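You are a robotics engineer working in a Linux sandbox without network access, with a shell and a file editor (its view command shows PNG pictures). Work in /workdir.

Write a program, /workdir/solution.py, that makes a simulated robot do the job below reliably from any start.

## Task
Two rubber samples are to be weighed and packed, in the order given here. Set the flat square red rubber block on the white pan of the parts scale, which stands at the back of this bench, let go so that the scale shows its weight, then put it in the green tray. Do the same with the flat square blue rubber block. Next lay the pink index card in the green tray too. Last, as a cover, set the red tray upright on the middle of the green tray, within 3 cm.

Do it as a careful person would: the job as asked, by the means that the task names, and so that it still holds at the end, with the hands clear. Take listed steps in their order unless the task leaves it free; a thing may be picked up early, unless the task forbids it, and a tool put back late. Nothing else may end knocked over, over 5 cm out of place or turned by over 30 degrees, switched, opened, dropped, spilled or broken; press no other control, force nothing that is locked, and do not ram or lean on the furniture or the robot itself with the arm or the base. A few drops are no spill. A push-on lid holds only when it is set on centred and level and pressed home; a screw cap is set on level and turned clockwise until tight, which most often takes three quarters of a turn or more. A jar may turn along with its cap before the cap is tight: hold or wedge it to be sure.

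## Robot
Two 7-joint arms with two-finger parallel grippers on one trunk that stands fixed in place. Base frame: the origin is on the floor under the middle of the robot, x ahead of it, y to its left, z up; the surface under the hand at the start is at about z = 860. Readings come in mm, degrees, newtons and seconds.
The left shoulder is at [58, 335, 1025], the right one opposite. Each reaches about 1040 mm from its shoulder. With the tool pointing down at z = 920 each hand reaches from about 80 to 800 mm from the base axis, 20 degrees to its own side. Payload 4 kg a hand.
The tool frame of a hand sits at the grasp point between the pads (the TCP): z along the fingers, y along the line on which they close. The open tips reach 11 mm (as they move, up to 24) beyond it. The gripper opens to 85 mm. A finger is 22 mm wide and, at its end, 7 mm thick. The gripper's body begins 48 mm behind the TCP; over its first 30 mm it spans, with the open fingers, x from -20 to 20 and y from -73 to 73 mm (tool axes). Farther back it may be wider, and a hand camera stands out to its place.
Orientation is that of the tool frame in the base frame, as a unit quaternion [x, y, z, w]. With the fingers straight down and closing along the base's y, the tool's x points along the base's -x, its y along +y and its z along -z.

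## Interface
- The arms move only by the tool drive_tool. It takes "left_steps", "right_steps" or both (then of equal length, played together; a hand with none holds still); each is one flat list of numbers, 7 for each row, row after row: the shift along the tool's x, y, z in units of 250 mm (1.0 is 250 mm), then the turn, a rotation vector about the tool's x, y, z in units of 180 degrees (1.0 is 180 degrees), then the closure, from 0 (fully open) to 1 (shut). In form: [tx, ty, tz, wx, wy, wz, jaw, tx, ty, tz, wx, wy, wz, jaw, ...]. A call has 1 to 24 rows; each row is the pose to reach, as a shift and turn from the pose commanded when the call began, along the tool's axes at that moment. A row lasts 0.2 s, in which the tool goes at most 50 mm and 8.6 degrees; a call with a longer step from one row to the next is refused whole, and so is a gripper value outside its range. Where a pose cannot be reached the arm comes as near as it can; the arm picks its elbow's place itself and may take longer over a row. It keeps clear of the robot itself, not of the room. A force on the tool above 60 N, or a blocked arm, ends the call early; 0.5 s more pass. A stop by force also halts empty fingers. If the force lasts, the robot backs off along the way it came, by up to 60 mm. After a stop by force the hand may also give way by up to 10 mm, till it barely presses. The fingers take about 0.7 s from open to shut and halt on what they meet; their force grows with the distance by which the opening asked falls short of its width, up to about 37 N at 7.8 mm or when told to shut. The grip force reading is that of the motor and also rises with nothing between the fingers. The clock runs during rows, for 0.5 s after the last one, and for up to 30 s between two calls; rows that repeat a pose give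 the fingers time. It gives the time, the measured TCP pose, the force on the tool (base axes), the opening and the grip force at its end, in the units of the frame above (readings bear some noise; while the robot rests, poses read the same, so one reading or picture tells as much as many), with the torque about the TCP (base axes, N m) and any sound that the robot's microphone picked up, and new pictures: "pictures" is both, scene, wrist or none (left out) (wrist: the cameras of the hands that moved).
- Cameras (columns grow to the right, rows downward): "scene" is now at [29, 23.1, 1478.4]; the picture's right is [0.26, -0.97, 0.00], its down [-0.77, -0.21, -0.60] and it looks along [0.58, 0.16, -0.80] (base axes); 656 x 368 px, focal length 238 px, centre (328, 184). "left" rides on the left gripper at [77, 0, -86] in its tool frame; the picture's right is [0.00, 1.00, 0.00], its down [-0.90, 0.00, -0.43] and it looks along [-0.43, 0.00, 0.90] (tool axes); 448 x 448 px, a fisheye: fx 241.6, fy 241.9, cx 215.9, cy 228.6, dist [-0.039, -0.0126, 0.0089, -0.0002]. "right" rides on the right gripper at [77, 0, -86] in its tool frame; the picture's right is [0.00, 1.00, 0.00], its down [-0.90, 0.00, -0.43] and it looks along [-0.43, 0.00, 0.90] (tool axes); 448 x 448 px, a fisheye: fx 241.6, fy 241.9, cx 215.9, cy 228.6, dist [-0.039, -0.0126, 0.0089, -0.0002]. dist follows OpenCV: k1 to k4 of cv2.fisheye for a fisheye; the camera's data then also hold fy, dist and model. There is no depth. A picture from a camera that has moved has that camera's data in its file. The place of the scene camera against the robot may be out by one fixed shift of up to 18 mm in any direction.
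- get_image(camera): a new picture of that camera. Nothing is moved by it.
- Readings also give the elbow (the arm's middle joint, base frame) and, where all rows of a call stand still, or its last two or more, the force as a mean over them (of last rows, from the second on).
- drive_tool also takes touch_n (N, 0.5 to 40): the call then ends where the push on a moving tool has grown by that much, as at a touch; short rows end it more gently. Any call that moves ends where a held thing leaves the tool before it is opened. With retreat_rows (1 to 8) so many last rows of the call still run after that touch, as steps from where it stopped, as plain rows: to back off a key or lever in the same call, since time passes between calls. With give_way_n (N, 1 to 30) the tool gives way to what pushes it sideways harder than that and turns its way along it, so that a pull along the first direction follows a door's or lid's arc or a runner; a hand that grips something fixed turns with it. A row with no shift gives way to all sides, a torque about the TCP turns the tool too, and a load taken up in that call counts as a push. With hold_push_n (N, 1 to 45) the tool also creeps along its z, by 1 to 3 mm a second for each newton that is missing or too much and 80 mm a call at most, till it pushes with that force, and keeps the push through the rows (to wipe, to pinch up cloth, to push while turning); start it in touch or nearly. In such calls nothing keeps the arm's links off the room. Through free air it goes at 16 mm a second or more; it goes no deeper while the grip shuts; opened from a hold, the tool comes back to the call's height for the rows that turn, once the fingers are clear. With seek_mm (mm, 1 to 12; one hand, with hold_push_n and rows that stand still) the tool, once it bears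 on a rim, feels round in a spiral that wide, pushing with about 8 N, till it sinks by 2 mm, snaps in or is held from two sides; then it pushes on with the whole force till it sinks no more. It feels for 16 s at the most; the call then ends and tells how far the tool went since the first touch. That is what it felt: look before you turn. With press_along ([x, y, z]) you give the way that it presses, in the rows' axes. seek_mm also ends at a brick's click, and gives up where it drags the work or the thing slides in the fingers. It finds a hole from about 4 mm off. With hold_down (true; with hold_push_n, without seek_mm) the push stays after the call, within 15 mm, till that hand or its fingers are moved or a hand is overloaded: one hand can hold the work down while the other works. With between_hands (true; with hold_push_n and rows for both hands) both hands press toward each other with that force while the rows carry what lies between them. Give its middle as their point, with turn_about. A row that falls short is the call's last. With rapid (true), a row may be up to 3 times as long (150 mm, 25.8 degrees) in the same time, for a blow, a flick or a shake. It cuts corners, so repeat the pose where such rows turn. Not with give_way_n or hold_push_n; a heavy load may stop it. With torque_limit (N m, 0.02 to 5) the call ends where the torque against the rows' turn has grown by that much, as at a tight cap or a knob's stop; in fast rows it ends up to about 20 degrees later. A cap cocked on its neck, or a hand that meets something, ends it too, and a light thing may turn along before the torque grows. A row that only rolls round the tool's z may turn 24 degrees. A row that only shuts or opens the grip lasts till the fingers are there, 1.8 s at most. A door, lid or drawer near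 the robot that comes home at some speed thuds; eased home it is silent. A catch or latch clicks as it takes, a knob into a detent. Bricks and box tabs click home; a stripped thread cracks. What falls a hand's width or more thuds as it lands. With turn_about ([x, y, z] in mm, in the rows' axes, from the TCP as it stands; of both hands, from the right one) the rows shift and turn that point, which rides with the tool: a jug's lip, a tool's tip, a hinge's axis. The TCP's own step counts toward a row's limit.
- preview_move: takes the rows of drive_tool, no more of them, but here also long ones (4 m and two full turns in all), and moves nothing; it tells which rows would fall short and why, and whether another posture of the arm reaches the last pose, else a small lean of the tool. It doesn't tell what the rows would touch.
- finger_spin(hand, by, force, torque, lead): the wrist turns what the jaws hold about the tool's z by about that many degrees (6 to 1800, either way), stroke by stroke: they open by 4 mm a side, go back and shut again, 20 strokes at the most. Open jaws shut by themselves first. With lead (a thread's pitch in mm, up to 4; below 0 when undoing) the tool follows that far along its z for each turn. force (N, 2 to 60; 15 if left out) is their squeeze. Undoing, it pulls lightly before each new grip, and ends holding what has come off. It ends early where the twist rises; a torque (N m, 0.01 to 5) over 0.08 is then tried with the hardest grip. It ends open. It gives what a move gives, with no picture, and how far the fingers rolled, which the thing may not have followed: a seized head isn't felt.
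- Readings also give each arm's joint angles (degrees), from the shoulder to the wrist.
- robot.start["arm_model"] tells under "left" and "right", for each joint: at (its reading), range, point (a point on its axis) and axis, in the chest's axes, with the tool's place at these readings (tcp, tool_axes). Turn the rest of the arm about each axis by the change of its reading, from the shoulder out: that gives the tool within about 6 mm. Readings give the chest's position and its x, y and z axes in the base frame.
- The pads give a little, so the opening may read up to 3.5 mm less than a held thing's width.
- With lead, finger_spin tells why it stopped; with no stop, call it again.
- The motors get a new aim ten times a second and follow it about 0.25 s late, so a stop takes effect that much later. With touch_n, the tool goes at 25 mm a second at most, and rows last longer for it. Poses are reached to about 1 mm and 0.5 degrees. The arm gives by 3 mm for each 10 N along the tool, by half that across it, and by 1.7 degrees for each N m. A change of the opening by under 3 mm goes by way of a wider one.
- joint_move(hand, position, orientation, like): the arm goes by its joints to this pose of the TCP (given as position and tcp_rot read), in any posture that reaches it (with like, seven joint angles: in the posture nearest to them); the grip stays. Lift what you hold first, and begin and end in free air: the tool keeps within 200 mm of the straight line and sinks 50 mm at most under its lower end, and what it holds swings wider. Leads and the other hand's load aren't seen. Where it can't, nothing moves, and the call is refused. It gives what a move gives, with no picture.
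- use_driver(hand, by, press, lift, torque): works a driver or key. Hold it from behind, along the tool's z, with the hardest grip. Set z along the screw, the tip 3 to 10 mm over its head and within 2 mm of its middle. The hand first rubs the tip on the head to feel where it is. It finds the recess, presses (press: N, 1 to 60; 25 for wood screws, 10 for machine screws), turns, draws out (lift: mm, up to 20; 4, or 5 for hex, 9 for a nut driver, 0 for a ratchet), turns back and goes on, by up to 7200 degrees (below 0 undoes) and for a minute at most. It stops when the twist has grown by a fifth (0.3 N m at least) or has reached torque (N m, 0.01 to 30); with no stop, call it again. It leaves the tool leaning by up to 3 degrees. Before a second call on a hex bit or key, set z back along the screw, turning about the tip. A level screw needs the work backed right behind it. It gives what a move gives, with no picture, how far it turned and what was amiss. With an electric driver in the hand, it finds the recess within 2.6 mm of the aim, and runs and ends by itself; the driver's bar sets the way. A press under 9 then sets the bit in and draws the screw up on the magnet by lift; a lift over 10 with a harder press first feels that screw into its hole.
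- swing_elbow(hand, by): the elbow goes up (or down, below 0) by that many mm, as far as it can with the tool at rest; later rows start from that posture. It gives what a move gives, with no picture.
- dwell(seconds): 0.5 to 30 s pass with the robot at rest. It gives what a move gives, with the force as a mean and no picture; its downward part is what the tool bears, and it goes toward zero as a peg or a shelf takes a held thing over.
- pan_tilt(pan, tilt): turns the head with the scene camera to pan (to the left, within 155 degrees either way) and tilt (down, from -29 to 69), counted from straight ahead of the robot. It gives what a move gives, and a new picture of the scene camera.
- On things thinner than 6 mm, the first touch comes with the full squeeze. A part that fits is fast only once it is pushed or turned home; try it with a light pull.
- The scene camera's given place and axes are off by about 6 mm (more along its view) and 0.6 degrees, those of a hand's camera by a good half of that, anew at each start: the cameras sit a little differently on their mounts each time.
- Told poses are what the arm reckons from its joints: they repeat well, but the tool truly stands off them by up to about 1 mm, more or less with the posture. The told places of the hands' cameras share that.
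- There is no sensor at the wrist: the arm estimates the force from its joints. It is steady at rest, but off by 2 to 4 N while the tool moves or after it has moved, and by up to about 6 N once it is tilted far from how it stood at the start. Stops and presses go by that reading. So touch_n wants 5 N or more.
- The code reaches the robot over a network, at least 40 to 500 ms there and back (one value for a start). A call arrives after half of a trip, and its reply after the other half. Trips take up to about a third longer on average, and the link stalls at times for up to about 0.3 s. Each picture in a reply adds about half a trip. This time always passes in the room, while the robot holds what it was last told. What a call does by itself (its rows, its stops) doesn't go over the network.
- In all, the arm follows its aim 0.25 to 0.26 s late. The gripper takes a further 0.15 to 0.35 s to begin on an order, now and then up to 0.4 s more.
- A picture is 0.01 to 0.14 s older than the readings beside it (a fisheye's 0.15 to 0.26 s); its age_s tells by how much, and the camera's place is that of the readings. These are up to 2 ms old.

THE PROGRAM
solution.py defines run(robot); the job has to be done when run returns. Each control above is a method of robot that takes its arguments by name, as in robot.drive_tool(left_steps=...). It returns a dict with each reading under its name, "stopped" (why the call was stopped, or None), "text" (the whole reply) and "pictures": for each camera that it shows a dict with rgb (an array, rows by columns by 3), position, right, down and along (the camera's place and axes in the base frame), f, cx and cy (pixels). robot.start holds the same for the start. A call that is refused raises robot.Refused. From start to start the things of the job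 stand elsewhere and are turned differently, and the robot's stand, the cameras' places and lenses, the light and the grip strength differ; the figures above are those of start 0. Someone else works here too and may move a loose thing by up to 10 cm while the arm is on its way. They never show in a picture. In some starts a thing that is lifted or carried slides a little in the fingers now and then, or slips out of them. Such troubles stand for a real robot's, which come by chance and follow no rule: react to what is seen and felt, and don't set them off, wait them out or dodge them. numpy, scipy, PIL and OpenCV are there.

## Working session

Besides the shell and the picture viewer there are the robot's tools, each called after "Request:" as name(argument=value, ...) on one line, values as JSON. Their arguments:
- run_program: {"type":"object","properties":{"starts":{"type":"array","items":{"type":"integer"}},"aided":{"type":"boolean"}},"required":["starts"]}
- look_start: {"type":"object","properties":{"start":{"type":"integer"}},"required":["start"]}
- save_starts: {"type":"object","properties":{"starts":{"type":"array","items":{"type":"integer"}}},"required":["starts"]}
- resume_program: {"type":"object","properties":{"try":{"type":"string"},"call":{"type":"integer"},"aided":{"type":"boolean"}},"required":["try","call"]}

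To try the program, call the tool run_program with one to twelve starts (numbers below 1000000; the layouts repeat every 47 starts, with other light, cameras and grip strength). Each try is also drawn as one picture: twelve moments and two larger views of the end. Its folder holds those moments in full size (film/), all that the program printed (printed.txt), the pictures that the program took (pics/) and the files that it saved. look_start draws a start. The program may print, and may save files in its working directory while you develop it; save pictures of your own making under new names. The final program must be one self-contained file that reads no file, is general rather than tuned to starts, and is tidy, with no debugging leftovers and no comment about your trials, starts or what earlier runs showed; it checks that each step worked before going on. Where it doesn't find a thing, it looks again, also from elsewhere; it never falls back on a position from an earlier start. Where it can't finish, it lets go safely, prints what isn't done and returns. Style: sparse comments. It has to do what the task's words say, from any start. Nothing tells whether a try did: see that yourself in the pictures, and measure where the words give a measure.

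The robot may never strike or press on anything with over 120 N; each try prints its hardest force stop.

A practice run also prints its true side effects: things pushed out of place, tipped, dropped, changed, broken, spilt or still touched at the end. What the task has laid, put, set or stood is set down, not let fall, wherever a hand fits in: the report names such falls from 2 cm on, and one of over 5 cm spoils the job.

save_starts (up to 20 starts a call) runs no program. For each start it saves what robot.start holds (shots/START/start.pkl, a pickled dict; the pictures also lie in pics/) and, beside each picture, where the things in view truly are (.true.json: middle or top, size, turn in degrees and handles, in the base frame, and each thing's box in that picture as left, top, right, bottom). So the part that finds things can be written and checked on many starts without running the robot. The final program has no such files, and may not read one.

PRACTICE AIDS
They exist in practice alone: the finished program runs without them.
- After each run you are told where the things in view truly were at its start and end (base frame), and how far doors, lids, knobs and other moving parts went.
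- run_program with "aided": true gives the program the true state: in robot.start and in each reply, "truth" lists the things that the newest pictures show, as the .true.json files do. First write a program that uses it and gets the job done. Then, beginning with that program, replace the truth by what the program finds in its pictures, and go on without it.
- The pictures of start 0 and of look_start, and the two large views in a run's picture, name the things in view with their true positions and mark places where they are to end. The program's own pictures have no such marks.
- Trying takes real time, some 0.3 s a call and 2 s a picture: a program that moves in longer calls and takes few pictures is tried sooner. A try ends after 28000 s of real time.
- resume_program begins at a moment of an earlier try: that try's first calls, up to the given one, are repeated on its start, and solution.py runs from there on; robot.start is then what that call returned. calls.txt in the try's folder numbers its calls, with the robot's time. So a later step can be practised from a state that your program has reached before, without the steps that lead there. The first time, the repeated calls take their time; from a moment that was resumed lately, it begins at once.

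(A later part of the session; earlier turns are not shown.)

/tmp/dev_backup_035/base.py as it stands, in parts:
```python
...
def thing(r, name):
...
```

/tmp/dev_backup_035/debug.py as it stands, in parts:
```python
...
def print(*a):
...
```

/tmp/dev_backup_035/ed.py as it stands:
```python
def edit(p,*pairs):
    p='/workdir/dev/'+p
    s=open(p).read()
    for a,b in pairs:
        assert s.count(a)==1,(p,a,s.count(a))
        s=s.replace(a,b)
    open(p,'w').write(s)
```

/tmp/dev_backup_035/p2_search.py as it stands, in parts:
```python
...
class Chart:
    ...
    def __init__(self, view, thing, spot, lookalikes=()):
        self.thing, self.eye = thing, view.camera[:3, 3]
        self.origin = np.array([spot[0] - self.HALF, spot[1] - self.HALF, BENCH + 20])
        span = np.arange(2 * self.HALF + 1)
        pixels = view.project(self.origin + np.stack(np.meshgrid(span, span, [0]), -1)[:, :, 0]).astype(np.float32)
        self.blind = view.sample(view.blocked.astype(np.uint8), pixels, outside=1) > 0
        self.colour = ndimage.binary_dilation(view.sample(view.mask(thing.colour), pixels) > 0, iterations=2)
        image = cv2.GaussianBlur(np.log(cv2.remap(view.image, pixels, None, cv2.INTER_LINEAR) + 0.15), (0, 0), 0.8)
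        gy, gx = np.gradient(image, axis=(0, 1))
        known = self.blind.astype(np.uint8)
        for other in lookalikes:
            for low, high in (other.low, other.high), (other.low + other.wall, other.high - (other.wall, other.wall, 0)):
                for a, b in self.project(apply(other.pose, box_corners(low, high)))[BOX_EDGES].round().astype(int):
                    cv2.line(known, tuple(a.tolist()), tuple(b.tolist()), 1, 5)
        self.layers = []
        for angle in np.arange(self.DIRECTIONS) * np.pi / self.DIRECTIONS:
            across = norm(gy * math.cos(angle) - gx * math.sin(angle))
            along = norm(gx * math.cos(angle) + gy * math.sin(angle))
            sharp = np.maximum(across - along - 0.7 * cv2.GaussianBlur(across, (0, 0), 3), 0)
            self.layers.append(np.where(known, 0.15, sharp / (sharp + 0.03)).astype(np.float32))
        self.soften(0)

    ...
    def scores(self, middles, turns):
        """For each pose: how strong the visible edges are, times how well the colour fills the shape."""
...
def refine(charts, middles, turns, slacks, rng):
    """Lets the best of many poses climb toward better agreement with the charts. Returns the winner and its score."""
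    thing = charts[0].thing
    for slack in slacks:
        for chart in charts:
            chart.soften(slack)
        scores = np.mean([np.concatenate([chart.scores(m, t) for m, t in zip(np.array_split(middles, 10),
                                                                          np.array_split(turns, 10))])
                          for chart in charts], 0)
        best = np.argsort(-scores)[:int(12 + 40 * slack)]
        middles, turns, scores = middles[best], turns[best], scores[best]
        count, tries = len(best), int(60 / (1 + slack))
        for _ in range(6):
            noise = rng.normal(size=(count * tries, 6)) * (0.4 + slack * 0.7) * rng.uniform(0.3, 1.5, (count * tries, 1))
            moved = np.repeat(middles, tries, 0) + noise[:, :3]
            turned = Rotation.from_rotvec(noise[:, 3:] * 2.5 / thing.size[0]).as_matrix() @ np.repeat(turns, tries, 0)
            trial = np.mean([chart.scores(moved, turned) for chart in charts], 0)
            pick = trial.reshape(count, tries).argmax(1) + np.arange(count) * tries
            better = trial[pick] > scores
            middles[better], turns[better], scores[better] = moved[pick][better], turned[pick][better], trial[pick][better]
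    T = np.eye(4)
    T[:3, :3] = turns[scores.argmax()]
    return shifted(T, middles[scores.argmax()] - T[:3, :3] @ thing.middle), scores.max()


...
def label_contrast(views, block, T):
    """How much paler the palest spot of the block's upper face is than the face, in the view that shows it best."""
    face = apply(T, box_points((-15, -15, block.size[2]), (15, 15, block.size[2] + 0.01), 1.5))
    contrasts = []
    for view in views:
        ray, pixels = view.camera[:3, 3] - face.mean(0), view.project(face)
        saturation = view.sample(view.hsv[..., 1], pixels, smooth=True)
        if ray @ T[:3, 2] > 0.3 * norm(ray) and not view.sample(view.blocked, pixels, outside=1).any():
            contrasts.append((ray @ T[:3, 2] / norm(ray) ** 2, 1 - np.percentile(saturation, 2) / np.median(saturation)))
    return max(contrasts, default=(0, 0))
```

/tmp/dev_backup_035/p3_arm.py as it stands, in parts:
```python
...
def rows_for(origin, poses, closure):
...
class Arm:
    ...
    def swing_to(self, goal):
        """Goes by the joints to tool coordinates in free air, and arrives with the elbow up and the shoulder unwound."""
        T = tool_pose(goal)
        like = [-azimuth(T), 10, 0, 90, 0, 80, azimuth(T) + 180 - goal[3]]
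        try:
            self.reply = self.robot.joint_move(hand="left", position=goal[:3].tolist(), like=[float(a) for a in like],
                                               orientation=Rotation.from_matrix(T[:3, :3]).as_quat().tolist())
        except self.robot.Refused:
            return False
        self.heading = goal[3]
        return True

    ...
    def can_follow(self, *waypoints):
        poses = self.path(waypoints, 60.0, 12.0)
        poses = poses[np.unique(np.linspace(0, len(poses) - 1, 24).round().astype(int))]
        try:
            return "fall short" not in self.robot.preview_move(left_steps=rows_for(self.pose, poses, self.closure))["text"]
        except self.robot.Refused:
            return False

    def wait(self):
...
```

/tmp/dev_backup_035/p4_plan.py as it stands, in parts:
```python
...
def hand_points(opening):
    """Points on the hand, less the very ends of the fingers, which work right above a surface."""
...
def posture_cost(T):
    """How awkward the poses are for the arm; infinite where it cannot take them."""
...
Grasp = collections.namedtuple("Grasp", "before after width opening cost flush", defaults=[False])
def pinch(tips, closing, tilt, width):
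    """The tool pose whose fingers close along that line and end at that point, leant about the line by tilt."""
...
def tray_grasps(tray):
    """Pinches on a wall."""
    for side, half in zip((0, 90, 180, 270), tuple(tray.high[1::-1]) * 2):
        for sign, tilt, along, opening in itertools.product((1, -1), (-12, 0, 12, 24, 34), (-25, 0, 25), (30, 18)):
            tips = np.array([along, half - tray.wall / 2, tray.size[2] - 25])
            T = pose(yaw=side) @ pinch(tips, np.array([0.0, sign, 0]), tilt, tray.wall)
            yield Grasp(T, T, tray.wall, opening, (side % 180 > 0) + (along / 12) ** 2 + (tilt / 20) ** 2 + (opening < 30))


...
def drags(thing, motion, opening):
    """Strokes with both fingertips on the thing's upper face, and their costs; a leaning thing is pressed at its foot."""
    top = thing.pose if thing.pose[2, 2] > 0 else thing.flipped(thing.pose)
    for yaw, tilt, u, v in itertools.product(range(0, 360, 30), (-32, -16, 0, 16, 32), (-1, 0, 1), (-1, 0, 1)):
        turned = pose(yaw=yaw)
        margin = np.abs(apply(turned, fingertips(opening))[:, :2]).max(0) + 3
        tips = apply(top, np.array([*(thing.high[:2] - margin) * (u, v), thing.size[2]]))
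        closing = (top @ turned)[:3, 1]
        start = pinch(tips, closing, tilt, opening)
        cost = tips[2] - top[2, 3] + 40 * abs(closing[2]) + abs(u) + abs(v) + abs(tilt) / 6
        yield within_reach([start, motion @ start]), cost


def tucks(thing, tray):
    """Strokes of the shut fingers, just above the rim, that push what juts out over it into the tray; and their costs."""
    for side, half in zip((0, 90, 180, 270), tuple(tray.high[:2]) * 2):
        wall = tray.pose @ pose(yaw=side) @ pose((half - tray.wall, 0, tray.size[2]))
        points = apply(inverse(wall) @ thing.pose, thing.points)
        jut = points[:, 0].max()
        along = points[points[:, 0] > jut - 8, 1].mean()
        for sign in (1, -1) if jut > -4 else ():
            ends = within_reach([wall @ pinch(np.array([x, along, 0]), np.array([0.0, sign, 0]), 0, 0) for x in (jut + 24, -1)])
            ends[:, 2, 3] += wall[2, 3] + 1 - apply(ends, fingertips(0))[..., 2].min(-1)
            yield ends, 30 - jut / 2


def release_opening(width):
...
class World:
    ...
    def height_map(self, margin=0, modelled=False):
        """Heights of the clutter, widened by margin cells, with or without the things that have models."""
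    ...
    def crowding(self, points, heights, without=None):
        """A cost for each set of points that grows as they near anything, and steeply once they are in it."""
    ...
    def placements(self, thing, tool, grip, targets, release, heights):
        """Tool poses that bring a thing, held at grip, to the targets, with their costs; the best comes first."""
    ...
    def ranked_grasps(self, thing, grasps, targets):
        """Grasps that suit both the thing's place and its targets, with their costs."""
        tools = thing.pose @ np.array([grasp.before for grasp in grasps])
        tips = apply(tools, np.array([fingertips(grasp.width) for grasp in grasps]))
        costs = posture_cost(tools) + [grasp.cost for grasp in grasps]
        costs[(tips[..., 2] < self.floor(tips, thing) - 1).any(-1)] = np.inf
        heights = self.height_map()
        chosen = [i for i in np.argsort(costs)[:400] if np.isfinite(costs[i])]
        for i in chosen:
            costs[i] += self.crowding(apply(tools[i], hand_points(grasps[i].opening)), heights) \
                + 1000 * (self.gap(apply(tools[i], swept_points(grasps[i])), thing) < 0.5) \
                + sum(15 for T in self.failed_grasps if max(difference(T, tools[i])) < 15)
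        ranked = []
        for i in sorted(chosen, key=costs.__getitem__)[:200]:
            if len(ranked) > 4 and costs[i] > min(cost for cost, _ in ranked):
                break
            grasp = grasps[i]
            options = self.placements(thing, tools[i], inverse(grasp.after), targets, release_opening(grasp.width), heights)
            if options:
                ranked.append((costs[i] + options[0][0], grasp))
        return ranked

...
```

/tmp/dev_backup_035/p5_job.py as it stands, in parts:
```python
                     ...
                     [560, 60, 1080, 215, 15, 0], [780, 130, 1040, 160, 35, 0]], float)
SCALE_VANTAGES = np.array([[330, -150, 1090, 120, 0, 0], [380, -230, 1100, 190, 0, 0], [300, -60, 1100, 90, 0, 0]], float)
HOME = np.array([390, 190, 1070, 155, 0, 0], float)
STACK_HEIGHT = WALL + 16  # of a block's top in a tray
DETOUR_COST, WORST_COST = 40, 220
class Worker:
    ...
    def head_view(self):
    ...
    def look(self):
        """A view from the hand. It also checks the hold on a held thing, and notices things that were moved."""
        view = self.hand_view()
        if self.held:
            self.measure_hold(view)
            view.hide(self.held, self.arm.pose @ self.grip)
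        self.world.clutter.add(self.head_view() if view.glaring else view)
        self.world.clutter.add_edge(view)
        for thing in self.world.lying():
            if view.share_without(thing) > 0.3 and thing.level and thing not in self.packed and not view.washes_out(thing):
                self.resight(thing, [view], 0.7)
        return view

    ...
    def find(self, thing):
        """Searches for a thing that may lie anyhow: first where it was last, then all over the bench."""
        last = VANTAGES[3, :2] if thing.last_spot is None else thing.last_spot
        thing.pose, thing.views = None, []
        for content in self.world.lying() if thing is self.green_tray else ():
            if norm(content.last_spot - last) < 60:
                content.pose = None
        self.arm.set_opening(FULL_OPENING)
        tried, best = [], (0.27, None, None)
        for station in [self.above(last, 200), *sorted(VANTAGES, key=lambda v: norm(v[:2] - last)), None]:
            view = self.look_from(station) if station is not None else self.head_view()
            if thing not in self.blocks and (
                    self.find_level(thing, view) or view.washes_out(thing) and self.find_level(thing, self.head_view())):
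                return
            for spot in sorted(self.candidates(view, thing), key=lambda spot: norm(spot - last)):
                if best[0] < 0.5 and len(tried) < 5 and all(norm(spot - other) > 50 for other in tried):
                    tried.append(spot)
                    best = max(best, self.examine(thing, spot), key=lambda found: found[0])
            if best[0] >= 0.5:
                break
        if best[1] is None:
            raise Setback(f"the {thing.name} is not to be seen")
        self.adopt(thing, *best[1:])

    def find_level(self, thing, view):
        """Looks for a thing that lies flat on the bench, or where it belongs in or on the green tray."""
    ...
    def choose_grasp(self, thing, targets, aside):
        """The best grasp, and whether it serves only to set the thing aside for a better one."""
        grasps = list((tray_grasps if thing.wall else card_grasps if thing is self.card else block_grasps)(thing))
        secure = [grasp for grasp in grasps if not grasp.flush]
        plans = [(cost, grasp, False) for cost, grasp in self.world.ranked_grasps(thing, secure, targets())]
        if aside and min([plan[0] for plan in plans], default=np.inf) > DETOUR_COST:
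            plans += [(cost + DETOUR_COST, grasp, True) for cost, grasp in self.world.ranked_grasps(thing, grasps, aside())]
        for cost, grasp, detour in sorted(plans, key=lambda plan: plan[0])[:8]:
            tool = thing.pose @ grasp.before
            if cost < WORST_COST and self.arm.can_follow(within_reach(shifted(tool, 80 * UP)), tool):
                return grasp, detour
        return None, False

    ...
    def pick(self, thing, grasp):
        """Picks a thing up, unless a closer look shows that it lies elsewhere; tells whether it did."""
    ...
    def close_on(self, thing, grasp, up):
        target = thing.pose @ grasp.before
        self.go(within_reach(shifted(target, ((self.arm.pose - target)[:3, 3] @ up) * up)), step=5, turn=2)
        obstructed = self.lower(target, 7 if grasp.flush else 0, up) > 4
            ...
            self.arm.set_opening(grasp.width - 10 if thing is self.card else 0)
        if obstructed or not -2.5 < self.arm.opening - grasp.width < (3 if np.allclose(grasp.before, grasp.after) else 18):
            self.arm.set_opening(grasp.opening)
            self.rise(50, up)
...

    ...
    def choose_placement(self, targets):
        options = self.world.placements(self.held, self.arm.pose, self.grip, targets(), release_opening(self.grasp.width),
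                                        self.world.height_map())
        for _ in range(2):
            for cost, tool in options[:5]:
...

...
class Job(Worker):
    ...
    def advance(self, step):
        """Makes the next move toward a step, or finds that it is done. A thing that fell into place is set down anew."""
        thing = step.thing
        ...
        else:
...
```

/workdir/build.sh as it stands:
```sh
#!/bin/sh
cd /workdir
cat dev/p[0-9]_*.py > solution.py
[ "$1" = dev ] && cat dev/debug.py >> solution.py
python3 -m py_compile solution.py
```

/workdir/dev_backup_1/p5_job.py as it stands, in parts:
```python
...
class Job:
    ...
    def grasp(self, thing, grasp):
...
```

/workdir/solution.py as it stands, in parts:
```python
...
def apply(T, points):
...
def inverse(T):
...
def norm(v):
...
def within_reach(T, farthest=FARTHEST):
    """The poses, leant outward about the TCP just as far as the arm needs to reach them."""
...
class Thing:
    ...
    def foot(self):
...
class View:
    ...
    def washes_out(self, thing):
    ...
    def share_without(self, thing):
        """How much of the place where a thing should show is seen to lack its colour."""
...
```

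```bash
cd /workdir && python3 - <<'E'
exec(open('dev/ed.py').read())
edit('p2_search.py',
('''            for low, high in (other.low, other.high), (other.low + other.wall, other.high - (other.wall, other.wall, 0)):
''','''            for inset in 0, other.wall:
                low, high = other.low + inset, other.high - (inset, inset, 0)
'''),
('''            noise = rng.normal(size=(count * tries, 6)) * (0.4 + slack * 0.7) * rng.uniform(0.3, 1.5, (count * tries, 1))
''','''            total = count * tries
            noise = rng.normal(size=(total, 6)) * (0.4 + slack * 0.7) * rng.uniform(0.3, 1.5, (total, 1))
'''),
('''            middles[better], turns[better], scores[better] = moved[pick][better], turned[pick][better], trial[pick][better]
''','''            pick = pick[better]
            middles[better], turns[better], scores[better] = moved[pick], turned[pick], trial[pick]
'''),
('''            contrasts.append((ray @ T[:3, 2] / norm(ray) ** 2, 1 - np.percentile(saturation, 2) / np.median(saturation)))
''','''            clarity = ray @ T[:3, 2] / norm(ray) ** 2
            contrasts.append((clarity, 1 - np.percentile(saturation, 2) / np.median(saturation)))
'''),
('''"""How much paler the palest spot of the block's upper face is than the face, in the view that shows it best."""''',
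 '''"""How clearly the best view shows the block's upper face, and how much its palest spot stands out there."""'''),
)
edit('p3_arm.py',
('"""Goes by the joints to tool coordinates in free air, and arrives with the elbow up and the shoulder unwound."""',
 '"""Goes by the joints to tool coordinates in free air; arrives with the elbow up and the shoulder unwound."""'),
('''            return "fall short" not in self.robot.preview_move(left_steps=rows_for(self.pose, poses, self.closure))["text"]
        except self.robot.Refused:
            return False
''','''            preview = self.robot.preview_move(left_steps=rows_for(self.pose, poses, self.closure))
        except self.robot.Refused:
            return False
        return "fall short" not in preview["text"]
'''))
edit('p4_plan.py',
('''            yield Grasp(T, T, tray.wall, opening, (side % 180 > 0) + (along / 12) ** 2 + (tilt / 20) ** 2 + (opening < 30))
''','''            cost = (side % 180 > 0) + (along / 12) ** 2 + (tilt / 20) ** 2 + (opening < 30)
            yield Grasp(T, T, tray.wall, opening, cost)
'''),
('''"""Strokes with both fingertips on the thing's upper face, and their costs; a leaning thing is pressed at its foot."""''',
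 '''"""Strokes with both fingertips on the upper face, and their costs; a leaning thing is pressed at its foot."""'''),
('''"""Strokes of the shut fingers, just above the rim, that push what juts out over it into the tray; and their costs."""''',
 '''"""Strokes of the shut fingers that push what juts out over the rim into the tray, and their costs."""'''),
('''            ends = within_reach([wall @ pinch(np.array([x, along, 0]), np.array([0.0, sign, 0]), 0, 0) for x in (jut + 24, -1)])
''','''            closing = np.array([0.0, sign, 0])
            ends = within_reach([wall @ pinch(np.array([x, along, 0]), closing, 0, 0) for x in (jut + 24, -1)])
'''),
('''            grasp = grasps[i]
            options = self.placements(thing, tools[i], inverse(grasp.after), targets, release_opening(grasp.width), heights)
''','''            grasp, release = grasps[i], release_opening(grasps[i].width)
            options = self.placements(thing, tools[i], inverse(grasp.after), targets, release, heights)
'''),
('''        heights = self.height_map()
        ranked = [(cost + (posture_cost(ends) + self.crowding(apply(ends, hand_points(opening)), heights, thing)).sum(), ends)
''','''        heights, hand = self.height_map(), hand_points(opening)
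        ranked = [(cost + (posture_cost(ends) + self.crowding(apply(ends, hand), heights, thing)).sum(), ends)
'''))
edit('p5_job.py',
('''SCALE_VANTAGES = np.array([[330, -150, 1090, 120, 0, 0], [380, -230, 1100, 190, 0, 0], [300, -60, 1100, 90, 0, 0]], float)
''','''SCALE_VANTAGES = np.array([[330, -150, 1090, 120, 0, 0], [380, -230, 1100, 190, 0, 0],
                           [300, -60, 1100, 90, 0, 0]], float)
'''),
('''            if view.share_without(thing) > 0.3 and thing.level and thing not in self.packed and not view.washes_out(thing):
''','''            watched = thing.level and thing not in self.packed and not view.washes_out(thing)
            if watched and view.share_without(thing) > 0.3:
'''),
('''            if thing not in self.blocks and (
                    self.find_level(thing, view) or view.washes_out(thing) and self.find_level(thing, self.head_view())):
                return
''','''            if thing not in self.blocks and self.find_level(thing, view):
                return
            if view.washes_out(thing) and self.find_level(thing, self.head_view()):
                return
'''),
('tried, best = [], (0.27, None, None)','tried, best = [], (0.33, None, None)'),
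('''            plans += [(cost + DETOUR_COST, grasp, True) for cost, grasp in self.world.ranked_grasps(thing, grasps, aside())]
''','''            detours = self.world.ranked_grasps(thing, grasps, aside())
            plans += [(cost + DETOUR_COST, grasp, True) for cost, grasp in detours]
'''),
('''        if obstructed or not -2.5 < self.arm.opening - grasp.width < (3 if np.allclose(grasp.before, grasp.after) else 18):
''','''        leeway = 3 if np.allclose(grasp.before, grasp.after) else 18
        if obstructed or not -2.5 < self.arm.opening - grasp.width < leeway:
'''),
('''        options = self.world.placements(self.held, self.arm.pose, self.grip, targets(), release_opening(self.grasp.width),
                                        self.world.height_map())
''','''        options = self.world.placements(self.held, self.arm.pose, self.grip, targets(),
                                        release_opening(self.grasp.width), self.world.height_map())
'''),
('"""Makes the next move toward a step, or finds that it is done. A thing that fell into place is set down anew."""',
 '"""Makes the next move toward a step, or finds it done. A thing that fell into place is set down anew."""'),
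)
E
./build.sh dev && awk 'length>120{print FILENAME":"FNR": "length": "$0}' dev/p[0-9]_*.py; sed -n 20,30p dev/p2_search.py; sed -n 76,90p dev/p2_search.py; grep -n -B2 -A3 '^# ---------' solution.py | head -80
```

```text
        image = cv2.GaussianBlur(np.log(cv2.remap(view.image, pixels, None, cv2.INTER_LINEAR) + 0.15), (0, 0), 0.8)
        gy, gx = np.gradient(image, axis=(0, 1))
        known = self.blind.astype(np.uint8)
        for other in lookalikes:
            for inset in 0, other.wall:
                low, high = other.low + inset, other.high - (inset, inset, 0)
                for a, b in self.project(apply(other.pose, box_corners(low, high)))[BOX_EDGES].round().astype(int):
                    cv2.line(known, tuple(a.tolist()), tuple(b.tolist()), 1, 5)
        self.layers = []
        for angle in np.arange(self.DIRECTIONS) * np.pi / self.DIRECTIONS:
            across = norm(gy * math.cos(angle) - gx * math.sin(angle))
        middles, turns, scores = middles[best], turns[best], scores[best]
        count, tries = len(best), int(60 / (1 + slack))
        for _ in range(6):
            total = count * tries
            noise = rng.normal(size=(total, 6)) * (0.4 + slack * 0.7) * rng.uniform(0.3, 1.5, (total, 1))
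            moved = np.repeat(middles, tries, 0) + noise[:, :3]
            turned = Rotation.from_rotvec(noise[:, 3:] * 2.5 / thing.size[0]).as_matrix() @ np.repeat(turns, tries, 0)
            trial = np.mean([chart.scores(moved, turned) for chart in charts], 0)
            pick = trial.reshape(count, tries).argmax(1) + np.arange(count) * tries
            better = trial[pick] > scores
            pick = pick[better]
            middles[better], turns[better], scores[better] = moved[pick], turned[pick], trial[pick]
    T = np.eye(4)
    T[:3, :3] = turns[scores.argmax()]
    return shifted(T, middles[scores.argmax()] - T[:3, :3] @ thing.middle), scores.max()
27-
28-
29:# ---------------------------------------------------------------- geometry
30-
31-def pose(position=(0, 0, 0), yaw=0.0, turn=None):
32-    T = np.eye(4)
--
130-
131-
132:# ---------------------------------------------------------------- shapes
133-
134-def box_corners(low, high):
135-    return np.array(list(itertools.product(*zip(low, high))), float)
--
216-
217-
218:# ---------------------------------------------------------------- seeing
219-
220-HUES = {"red": (-18, 16, 0.24), "blue": (200, 240, 0.26), "green": (95, 175, 0.14), "yellow": (44, 78, 0.12)}
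221-GLARE = 228  # the bench's brightness from which on pale things begin to burn out
--
591-
592-
593:# ---------------------------------------------------------------- things that lie anyhow
594-
595-BOX_SIGNS = box_corners((-1, -1, -1), (1, 1, 1))
596-BOX_EDGES = np.array([(a, b) for a, b in itertools.combinations(range(8), 2) if b - a in (1, 2, 4) and not a & (b - a)])
--
715-            contrasts.append((clarity, 1 - np.percentile(saturation, 2) / np.median(saturation)))
716-    return max(contrasts, default=(0, 0))
717:# ---------------------------------------------------------------- motion
718-
719-def measured_pose(reply, side):
720-    T = np.eye(4)
--
841-
842-
843:# ---------------------------------------------------------------- planning
844-
845-UPPER_ARM, FOREARM = 421.0, 314.5
846-SLIDE_LAG = 7.0  # by which a dragged thing falls behind the fingertips
--
1152-
1153-
1154:# ---------------------------------------------------------------- the robot's skills
1155-
1156-# Tool coordinates from which the hand camera sees the whole work area, from all sides.
1157-VANTAGES = np.array([[380, 170, 1090, 70, 0, 0], [400, -110, 1100, 150, 0, 0], [330, 100, 1060, 245, 0, 0],
--
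1646-
1647-
1648:# ---------------------------------------------------------------- the job
1649-
1650-MOST_EFFORT = 45  # for one step; a move counts 1, a setback 3 more
1651-Step = collections.namedtuple("Step", "name thing targets base confirm")
```

```bash
cd /workdir && printf '\n\n' >> dev/p2_search.py && ./build.sh dev && ls runs/035_start979 runs/035_start979/film | head -40 && python3 -c "
from PIL import Image
import glob
f=sorted(glob.glob('runs/035_start979/film/*'))
print(f[-3:])
im=Image.open(f[-1]); print(im.size)
"
```

```text
runs/035_start979:
calls.txt
dev.txt
film
film.png
joints.txt
log.pkl
pics
printed.txt
routes.pkl
solution.py

runs/035_start979/film:
00_0s.png
01_31s.png
02_68s.png
03_127s.png
04_181s.png
05_255s.png
06_356s.png
07_484s.png
08_636s.png
09_785s.png
10_922s.png
11_1075s.png
['runs/035_start979/film/09_785s.png', 'runs/035_start979/film/10_922s.png', 'runs/035_start979/film/11_1075s.png']
(640, 400)
```

```bash
cd /workdir && python3 -c "
from PIL import Image
import glob
f=sorted(glob.glob('runs/035_start979/film/*'))
ims=[Image.open(x).crop((340,190,470,330)).resize((520,560),Image.LANCZOS).rotate(90,expand=True) for x in (f[1],f[-1])]
M=Image.new('RGB',(1120,520))
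for i,m in enumerate(ims): M.paste(m,(560*i,0))
M.save('dev/m.png')
"
```

```text
(no output)
```

View /workdir/dev/m.png

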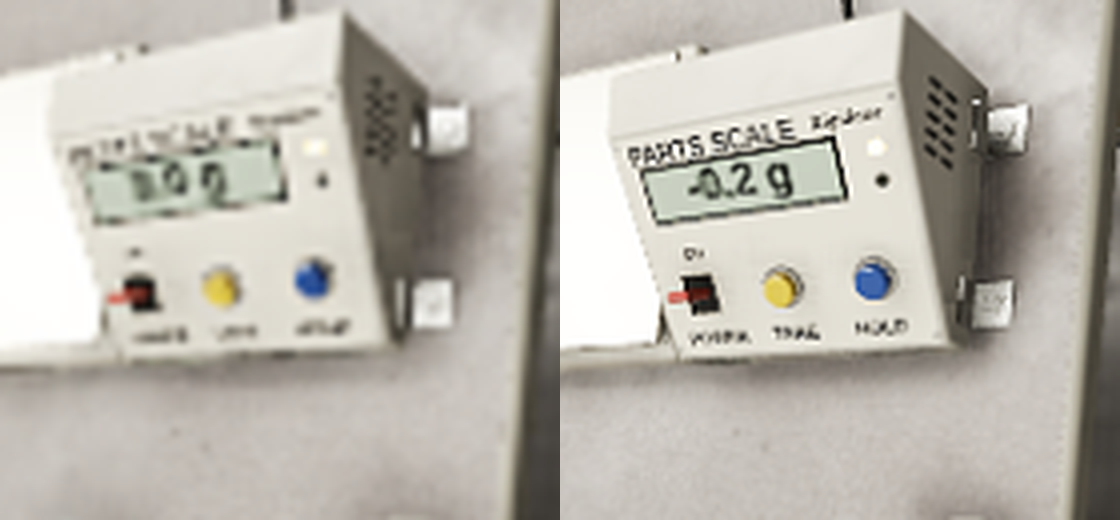

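Request:
run_program(starts=[3,19], aided=true)

```text
start 3: the program ran to its end; ended at 400 s after 261 calls; force stops 0; side effects: none; picture: runs/036_start3/film.png
truly, at the start (base frame, mm): rubber sample middle [559.0, 229.0, 868.0], turned -69.0 degrees; parts scale pan top [485.0, -255.0, 898.0], turned 180.0 degrees; green parts tray middle [604.0, 77.0, 877.0], turned -132.0 degrees; rubber sample middle [322.0, 270.0, 868.0], turned -58.0 degrees; index card middle [368.0, 128.0, 861.0], turned -173.0 degrees; red parts tray middle [407.0, -43.0, 877.0], turned -110.0 degrees; parts scale power switch middle [358.0, -188.0, 927.0], turned to 44.0 degrees (shut 0.0, open 44.0); parts scale tare button middle [305.0, -189.0, 917.0], slid to -0.0 (shut 0.0, open 3.0); parts scale load cell middle [485.0, -255.0, 895.0], slid to 0.0 (shut -1.0, open 4.0); parts scale hold button middle [252.0, -189.0, 917.0], slid to -0.0 (shut 0.0, open 3.0); rubber stamp middle [240.0, 100.0, 899.0], turned 180.0 degrees; servo tester pulse dial middle [693.0, -186.0, 921.0], turned to 0.0 degrees (shut 0.0, open 100.0); nose cone middle [240.0, 27.0, 897.0], turned 177.0 degrees; parts scale cord middle [295.0, -414.0, 874.0]; parts scale plug middle [285.0, -496.0, 960.0], turned 180.0 degrees; servo tester middle [770.0, -230.0, 920.0], turned 180.0 degrees
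truly, at the end (base frame, mm): parts scale pan top [485.0, -255.0, 898.0], turned 180.0 degrees; green parts tray middle [604.0, 77.0, 877.0], turned -132.0 degrees; red parts tray middle [605.0, 76.0, 912.0], turned -132.0 degrees; servo middle [760.0, 17.0, 878.0], turned 175.0 degrees; parts scale plug middle [285.0, -496.0, 960.0], turned 180.0 degrees; servo middle [840.0, 17.0, 878.0], turned -173.0 degrees; servo middle [920.0, 17.0, 878.0], turned -178.0 degrees; servo tester pulse dial middle [693.0, -186.0, 921.0], turned to 0.0 degrees (shut 0.0, open 100.0); parts scale cord middle [295.0, -414.0, 874.0]; servo tester middle [770.0, -230.0, 920.0], turned 180.0 degrees
truly, parts that move: parts scale power switch turns from 0 (shut) to 44 (open) degrees: 44 at the start, 44 to 44 on the way, 44 at the end; parts scale tare button slides from 0 (shut) to 3 (open) mm: -0 at the start, -0 to -0 on the way, -0 at the end; parts scale load cell slides from -1 (shut) to 4 (open) mm: 0 at the start, 0 to 0.3 on the way, -0 at the end; parts scale hold button slides from 0 (shut) to 3 (open) mm: -0 at the start, -0 to -0 on the way, -0 at the end; servo tester pulse dial turns from 0 (shut) to 100 (open) degrees: 0 at the start, 0 to 0 on the way, 0 at the end; servo tester power switch turns from 0 (shut) to 44 (open) degrees: -0 at the start, -0 to -0 on the way, -0 at the end; hardness tester zero button slides from 0 (shut) to 3 (open) mm: -0 at the start, -0 to -0 on the way, -0 at the end; hardness tester ram slides from 0 (shut) to 46 (open) mm: 0 at the start, 0 to 0 on the way, 0 at the end

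start 19: the program ran to its end; ended at 632 s after 394 calls; force stops 0; side effects: none; picture: runs/036_start19/film.png
truly, at the start (base frame, mm): rubber sample middle [647.0, 242.0, 868.0], turned -86.0 degrees; parts scale pan top [485.0, -255.0, 898.0], turned 180.0 degrees; green parts tray middle [592.0, 85.0, 877.0], turned 39.0 degrees; rubber sample middle [258.0, 240.0, 868.0], turned -133.0 degrees; index card middle [460.0, 259.0, 861.0], turned -57.0 degrees; red parts tray middle [372.0, 16.0, 877.0], turned -67.0 degrees; parts scale power switch middle [358.0, -188.0, 927.0], turned to 44.0 degrees (shut 0.0, open 44.0); parts scale tare button middle [305.0, -189.0, 917.0], slid to -0.0 (shut 0.0, open 3.0); parts scale load cell middle [485.0, -255.0, 895.0], slid to 0.0 (shut -1.0, open 4.0); parts scale hold button middle [252.0, -189.0, 917.0], slid to -0.0 (shut 0.0, open 3.0); nose cone middle [240.0, -81.0, 897.0], turned 177.0 degrees; servo tester pulse dial middle [693.0, -186.0, 921.0], turned to 0.0 degrees (shut 0.0, open 100.0); rubber stamp middle [240.0, 100.0, 899.0], turned 180.0 degrees; servo tester power switch middle [773.0, -180.0, 920.0], turned to -0.0 degrees (shut 0.0, open 44.0); servo middle [760.0, -91.0, 878.0], turned 175.0 degrees; servo tester middle [770.0, -230.0, 920.0], turned 180.0 degrees
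truly, at the end (base frame, mm): parts scale pan top [485.0, -255.0, 898.0], turned 180.0 degrees; green parts tray middle [592.0, 85.0, 877.0], turned 39.0 degrees; red parts tray middle [593.0, 84.0, 912.0], turned -141.0 degrees; parts scale plug middle [285.0, -496.0, 960.0], turned 180.0 degrees; servo middle [760.0, -91.0, 878.0], turned 175.0 degrees; servo middle [840.0, -91.0, 878.0], turned -173.0 degrees; servo tester pulse dial middle [693.0, -186.0, 921.0], turned to 0.0 degrees (shut 0.0, open 100.0); parts scale cord middle [295.0, -414.0, 874.0]; servo middle [920.0, -91.0, 878.0], turned -178.0 degrees; servo tester middle [770.0, -230.0, 920.0], turned 180.0 degrees
truly, parts that move: parts scale power switch turns from 0 (shut) to 44 (open) degrees: 44 at the start, 44 to 44 on the way, 44 at the end; parts scale tare button slides from 0 (shut) to 3 (open) mm: -0 at the start, -0 to -0 on the way, -0 at the end; parts scale load cell slides from -1 (shut) to 4 (open) mm: 0 at the start, 0 to 0.2 on the way, -0 at the end; parts scale hold button slides from 0 (shut) to 3 (open) mm: -0 at the start, -0 to -0 on the way, -0 at the end; servo tester pulse dial turns from 0 (shut) to 100 (open) degrees: 0 at the start, 0 to 0 on the way, 0 at the end; servo tester power switch turns from 0 (shut) to 44 (open) degrees: -0 at the start, -0 to -0 on the way, -0 at the end; hardness tester zero button slides from 0 (shut) to 3 (open) mm: -0 at the start, -0 to -0 on the way, -0 at the end; hardness tester ram slides from 0 (shut) to 46 (open) mm: 0 at the start, 0 to 0 on the way, 0 at the end
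```

```bash
cd /workdir && ls runs | tail -5 && cut -c1-170 runs/036_start19/dev.txt | grep -vE 'ranked|route|stop |placement' | head -120
```

```text
035_start978
035_start979
035_start980
036_start19
036_start3
  66.0 #40 survey cpu 6.8 [-0.1  -1.02  3.39 -0.33  0.49 -0.08] [-2.  -6.1 -0.7 -0.4 -0.5  0.4] pan (487.2,-255.0,898.0 y-0.3 t0.0) edge 319.0
  66.0 #40    red block (648.3,243.2,860.0 y4.6 t0.0)
  66.0 #40    blue block (259.6,240.3,860.0 y47.0 t0.0)
  66.0 #40    index card (463.6,262.0,860.0 y123.0 t0.0)
  66.0 #40    green tray (593.4,86.1,860.0 y39.0 t0.0)
  66.0 #40    red tray (373.4,16.6,860.0 y112.8 t0.0)
  66.0 #41 grasp red block (646.0,243.0,886.5 y4.6 t10.0) open 66   cost 0.0 cpu 0.8
  84.3 #49 track red block True (648.2,243.1,860.0 y4.3 t0.0) err [1.2 1.1 0. ] yaw 0.3 truetilt 0
  94.1 #56 track red block True (647.7,243.2,860.0 y4.4 t0.0) err [0.7 1.2 0. ] yaw 0.4 truetilt 0
 100.8 #59 lower ends -0.8 [0.5, 1.1, 0.6] [16.1, 39.7, 11.2, 81.0, -6.4, 50.2, -8.9]
 111.4 #66 hold red block (648.0,243.5,890.5 y4.5 t1.3) err [1.2 1.6 0.5] yaw 0.5 truetilt 0 open 43.9
 127.3 #75 hold red block (486.3,-254.1,927.6 y-50.3 t1.2) err [ 1.2  1.1 -0.4] yaw -0.3 truetilt 2 open 43.9
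 135.2 #80 lower ends -0.1 [-1.9, -0.9, 1.2] [53.8, 57.4, -1.3, 36.9, 2.0, 75.5, -4.7]
 148.1 #89 track red block True (487.9,-255.5,898.0 y-50.2 t0.0) err [1.9 0.5 0. ] yaw -0.2 truetilt 0
 148.1 #90 *** Done confirm_weighed red block
 148.1 #91 grasp red block (486.4,-253.7,924.5 y-50.2 t10.0) open 66   cost 0.0 cpu 0.6
 163.4 #99 track red block True (487.7,-255.2,898.0 y-50.4 t0.0) err [1.7 0.8 0. ] yaw -0.4 truetilt 0
 173.3 #106 track red block True (487.4,-255.1,898.0 y-50.2 t0.0) err [1.4 0.9 0. ] yaw -0.2 truetilt 0
 180.1 #109 lower ends -0.4 [-2.3, 1.1, -0.2] [53.7, 58.0, -1.4, 35.4, 2.1, 77.0, -4.6]
 190.9 #116 hold red block (487.7,-254.1,927.6 y-50.1 t0.6) err [ 0.8  0.8 -0.4] yaw -0.1 truetilt 0 open 43.9
 206.9 #125 hold red block (621.1,106.4,904.9 y38.8 t0.6) err [1.  1.3 0.9] yaw -0.2 truetilt 1 open 43.9
 206.9 #126 track green tray True (592.8,85.3,860.0 y38.9 t0.0) err [0.8 0.3 0.5] yaw -0.1 truetilt 0
 215.1 #130 lower ends 1.3 [-0.5, 1.9, 1.5] [36.9, 44.5, 20.0, 70.7, -5.7, 62.3, -59.8]
 227.8 #139 track green tray True (592.8,85.2,860.0 y39.0 t0.0) err [0.8 0.2 0.5] yaw 0.0 truetilt 0
 227.8 #139 track red block True (618.7,105.6,864.0 y38.8 t0.0) err [0.7 0.6 0. ] yaw -0.2 truetilt 0
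 227.8 #139 *** Done confirm_packed red block
 227.8 #140 grasp blue block (262.9,237.2,887.4 y-43.0 t20.0) open 66   cost 0.0 cpu 0.8
 244.9 #149 track blue block True (259.9,240.0,860.0 y47.2 t0.0) err [ 1.9 -0.   0. ] yaw 0.2 truetilt 0
 254.7 #156 resight blue block (329.0,168.0,860.0 y39.8 t0.0) err [2. 0. 0.] yaw -0.2 truetilt 0
 254.7 #156 track blue block True (328.9,168.1,860.0 y39.8 t0.0) err [1.9 0.1 0. ] yaw -0.2 truetilt 0
 257.9 #158 grasp blue block (327.4,169.8,886.5 y-50.2 t10.0) open 66   cost 0.0 cpu 0.8
 270.4 #166 track blue block True (328.1,168.5,860.0 y39.8 t0.0) err [1.1 0.5 0. ] yaw -0.2 truetilt 0
 280.3 #173 track blue block True (328.0,168.8,860.0 y39.7 t0.0) err [1.  0.8 0. ] yaw -0.3 truetilt 0
 287.0 #176 lower ends -0.3 [0.1, 1.1, 0.6] [26.3, 9.5, -0.8, 132.8, -7.4, 28.9, 29.3]
 297.6 #183 hold blue block (327.9,170.0,889.2 y39.7 t1.5) err [ 1.1  0.9 -0.8] yaw -0.3 truetilt 0 open 43.9
 312.8 #192 hold blue block (486.9,-255.0,925.1 y39.4 t2.8) err [1.6 1.3 0.1] yaw -0.6 truetilt 3 open 43.9
 320.7 #197 lower ends -0.0 [-0.8, 2.0, 0.7] [55.0, 59.7, 3.7, 30.7, -2.6, 81.2, -3.3]
 333.3 #206 track blue block True (488.4,-256.1,898.0 y40.2 t0.0) err [ 1.4 -0.1  0. ] yaw 0.2 truetilt 0
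 333.3 #207 *** Done confirm_weighed blue block
 333.3 #208 grasp blue block (486.9,-254.3,924.5 y-49.8 t10.0) open 66   cost 0.0 cpu 0.5
 348.8 #216 track blue block True (488.1,-255.7,898.0 y40.2 t0.0) err [1.1 0.3 0. ] yaw 0.2 truetilt 0
 358.6 #223 track blue block True (487.8,-255.4,898.0 y40.1 t0.0) err [0.8 0.6 0. ] yaw 0.1 truetilt 0
 365.2 #226 lower ends -1.2 [-0.8, 1.6, 1.7] [55.0, 57.9, 3.3, 35.7, -2.0, 76.7, -3.3]
 376.1 #233 hold blue block (487.8,-254.2,927.8 y40.3 t1.0) err [ 0.9  1.7 -0.2] yaw 0.3 truetilt 0 open 43.9
 390.8 #242 hold blue block (568.6,65.0,905.2 y128.9 t1.2) err [1.4 1.  0.2] yaw -0.1 truetilt 2 open 43.9
 390.8 #243 track green tray True (593.6,86.0,860.0 y39.1 t0.0) err [1.6 1.  0.5] yaw 0.1 truetilt 0
 399.0 #247 lower ends 0.9 [-2.0, 0.1, 1.1] [47.1, 42.2, 26.7, 77.2, -10.2, 60.4, -62.0]
 411.6 #256 track green tray True (593.5,85.9,860.0 y39.1 t0.0) err [1.5 0.9 0.5] yaw 0.1 truetilt 0
 411.6 #256 track blue block True (568.0,65.4,864.0 y129.6 t0.0) err [1.  0.4 0. ] yaw 0.6 truetilt 0
 411.6 #256 *** Done confirm_packed blue block
 411.6 #257 grasp index card (463.6,262.0,874.6 y-57.0 t0.0) open 85.0 detour flush cost 0.0 cpu 0.2
 428.3 #267 track index card True (463.6,262.0,860.0 y123.0 t0.0) err [3.6 3.  0. ] yaw 0.0 truetilt 0
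 438.5 #274 track index card True (461.7,259.6,860.0 y123.5 t0.0) err [1.7 0.6 0. ] yaw 0.5 truetilt 0
 445.0 #277 lower ends -2.7 [-1.3, 1.1, 1.9] [12.7, 25.9, 4.0, 109.0, -2.4, 45.0, 49.3]
 465.2 #291 track index card True (459.6,289.1,860.0 y89.8 t0.0) err [-0.4  1.1  0. ] yaw 0.8 truetilt 0
 465.2 #292 grasp index card (459.8,342.1,864.6 y89.8 t0.0) open 85.0   cost 4.0 cpu 0.2
 486.4 #303 track index card True (459.6,289.1,860.0 y89.8 t0.0) err [-0.4  1.1  0. ] yaw 0.8 truetilt 0
 496.9 #311 track index card True (459.6,289.1,860.0 y89.8 t0.0) err [-0.4  1.1  0. ] yaw 0.8 truetilt 0
 504.1 #314 lower ends 0.1 [-0.2, 0.8, 1.6] [19.1, 27.7, 29.3, 111.4, -19.1, 45.7, -68.9]
 514.8 #321 hold index card (458.8,289.6,890.2 y89.8 t0.0) err [-0.2  1.6  0.2] yaw -0.2 truetilt 0 open 75.6
 527.8 #329 hold index card (594.3,84.8,908.6 y39.1 t0.2) err [ 1.3  1.8 -0.4] yaw 0.1 truetilt 0 open 75.6
 527.8 #330 track green tray True (592.7,85.4,860.0 y39.1 t0.0) err [0.7 0.4 0.5] yaw 0.1 truetilt 0
 535.4 #334 lower ends 0.6 [-1.0, 1.3, 2.5] [27.3, 49.1, 16.4, 61.6, -13.3, 71.0, -51.2]
 548.2 #343 track green tray True (592.8,85.2,860.0 y39.1 t0.0) err [0.8 0.2 0.5] yaw 0.1 truetilt 0
 548.2 #344 track index card True (593.2,86.0,880.0 y39.1 t0.0) err [1.2 1.  0. ] yaw 0.1 truetilt 0
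 548.2 #344 *** Done confirm_packed index card
 548.2 #345 grasp red tray (345.1,83.8,895.0 y22.8 t0.0) open 30   cost 1.0 cpu 0.3
 564.2 #353 track red tray True (373.6,16.8,860.0 y112.9 t0.0) err [1.6 0.8 0.5] yaw -0.1 truetilt 0
 574.0 #360 track red tray True (373.7,16.5,860.0 y113.0 t0.0) err [1.7 0.5 0.5] yaw -0.0 truetilt 0
 581.2 #363 lower ends 0.3 [-1.8, 1.5, 1.5] [47.6, 20.2, 9.2, 113.0, -4.3, 47.0, -59.2]
 592.0 #370 hold red tray (373.3,16.9,889.3 y112.8 t0.4) err [2.2 0.8 1.8] yaw 0.8 truetilt 1 open 4.0
 607.0 #379 hold red tray (538.1,81.0,924.3 y38.6 t0.4) err [1.2 1.  0.8] yaw 0.6 truetilt 0 open 4.0
 607.0 #380 track green tray True (593.7,85.5,860.0 y39.1 t0.0) err [1.7 0.5 0.5] yaw 0.1 truetilt 0
 615.4 #384 lower ends 0.4 [-0.4, 1.1, -0.5] [19.1, 49.0, 1.1, 52.1, -0.6, 79.4, 32.8]
 628.4 #393 track red tray True (594.1,85.1,895.0 y39.0 t0.0) err [1.1 1.1 0.5] yaw -0.0 truetilt 0
 628.4 #393 *** Done confirm_covered red tray
 631.5 #394 *** Done.
```

```bash
cd /workdir && ./build.sh && cp solution.py dev/candidate_037.py && grep -nE 'truth|open\(|pickle|_say|debug' solution.py; tail -25 solution.py; wc -l solution.py; md5sum solution.py
```

```text
    def back_off(self):
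        with contextlib.suppress(Setback):
            if not self.held:
                self.rise(60)

    def run(self):
        effort = collections.Counter()
        while (steps := self.pending()) and effort[steps[0].name] < MOST_EFFORT:
            effort[steps[0].name] += 1
            try:
                self.advance(steps[0])
            except Setback as setback:
                print(f"Setback: {setback}.")
                effort[steps[0].name] += 3
                self.back_off()
        with contextlib.suppress(Setback):
            if self.held:
                self.put_back()
        self.back_off()
        print("Not done: " + "; ".join(step.name for step in steps) if steps else "Done.")


def run(robot):
    Job(robot).run()
1801 solution.py
bb6e6f8c817a8ba150a5a46f0caef008  solution.py
```

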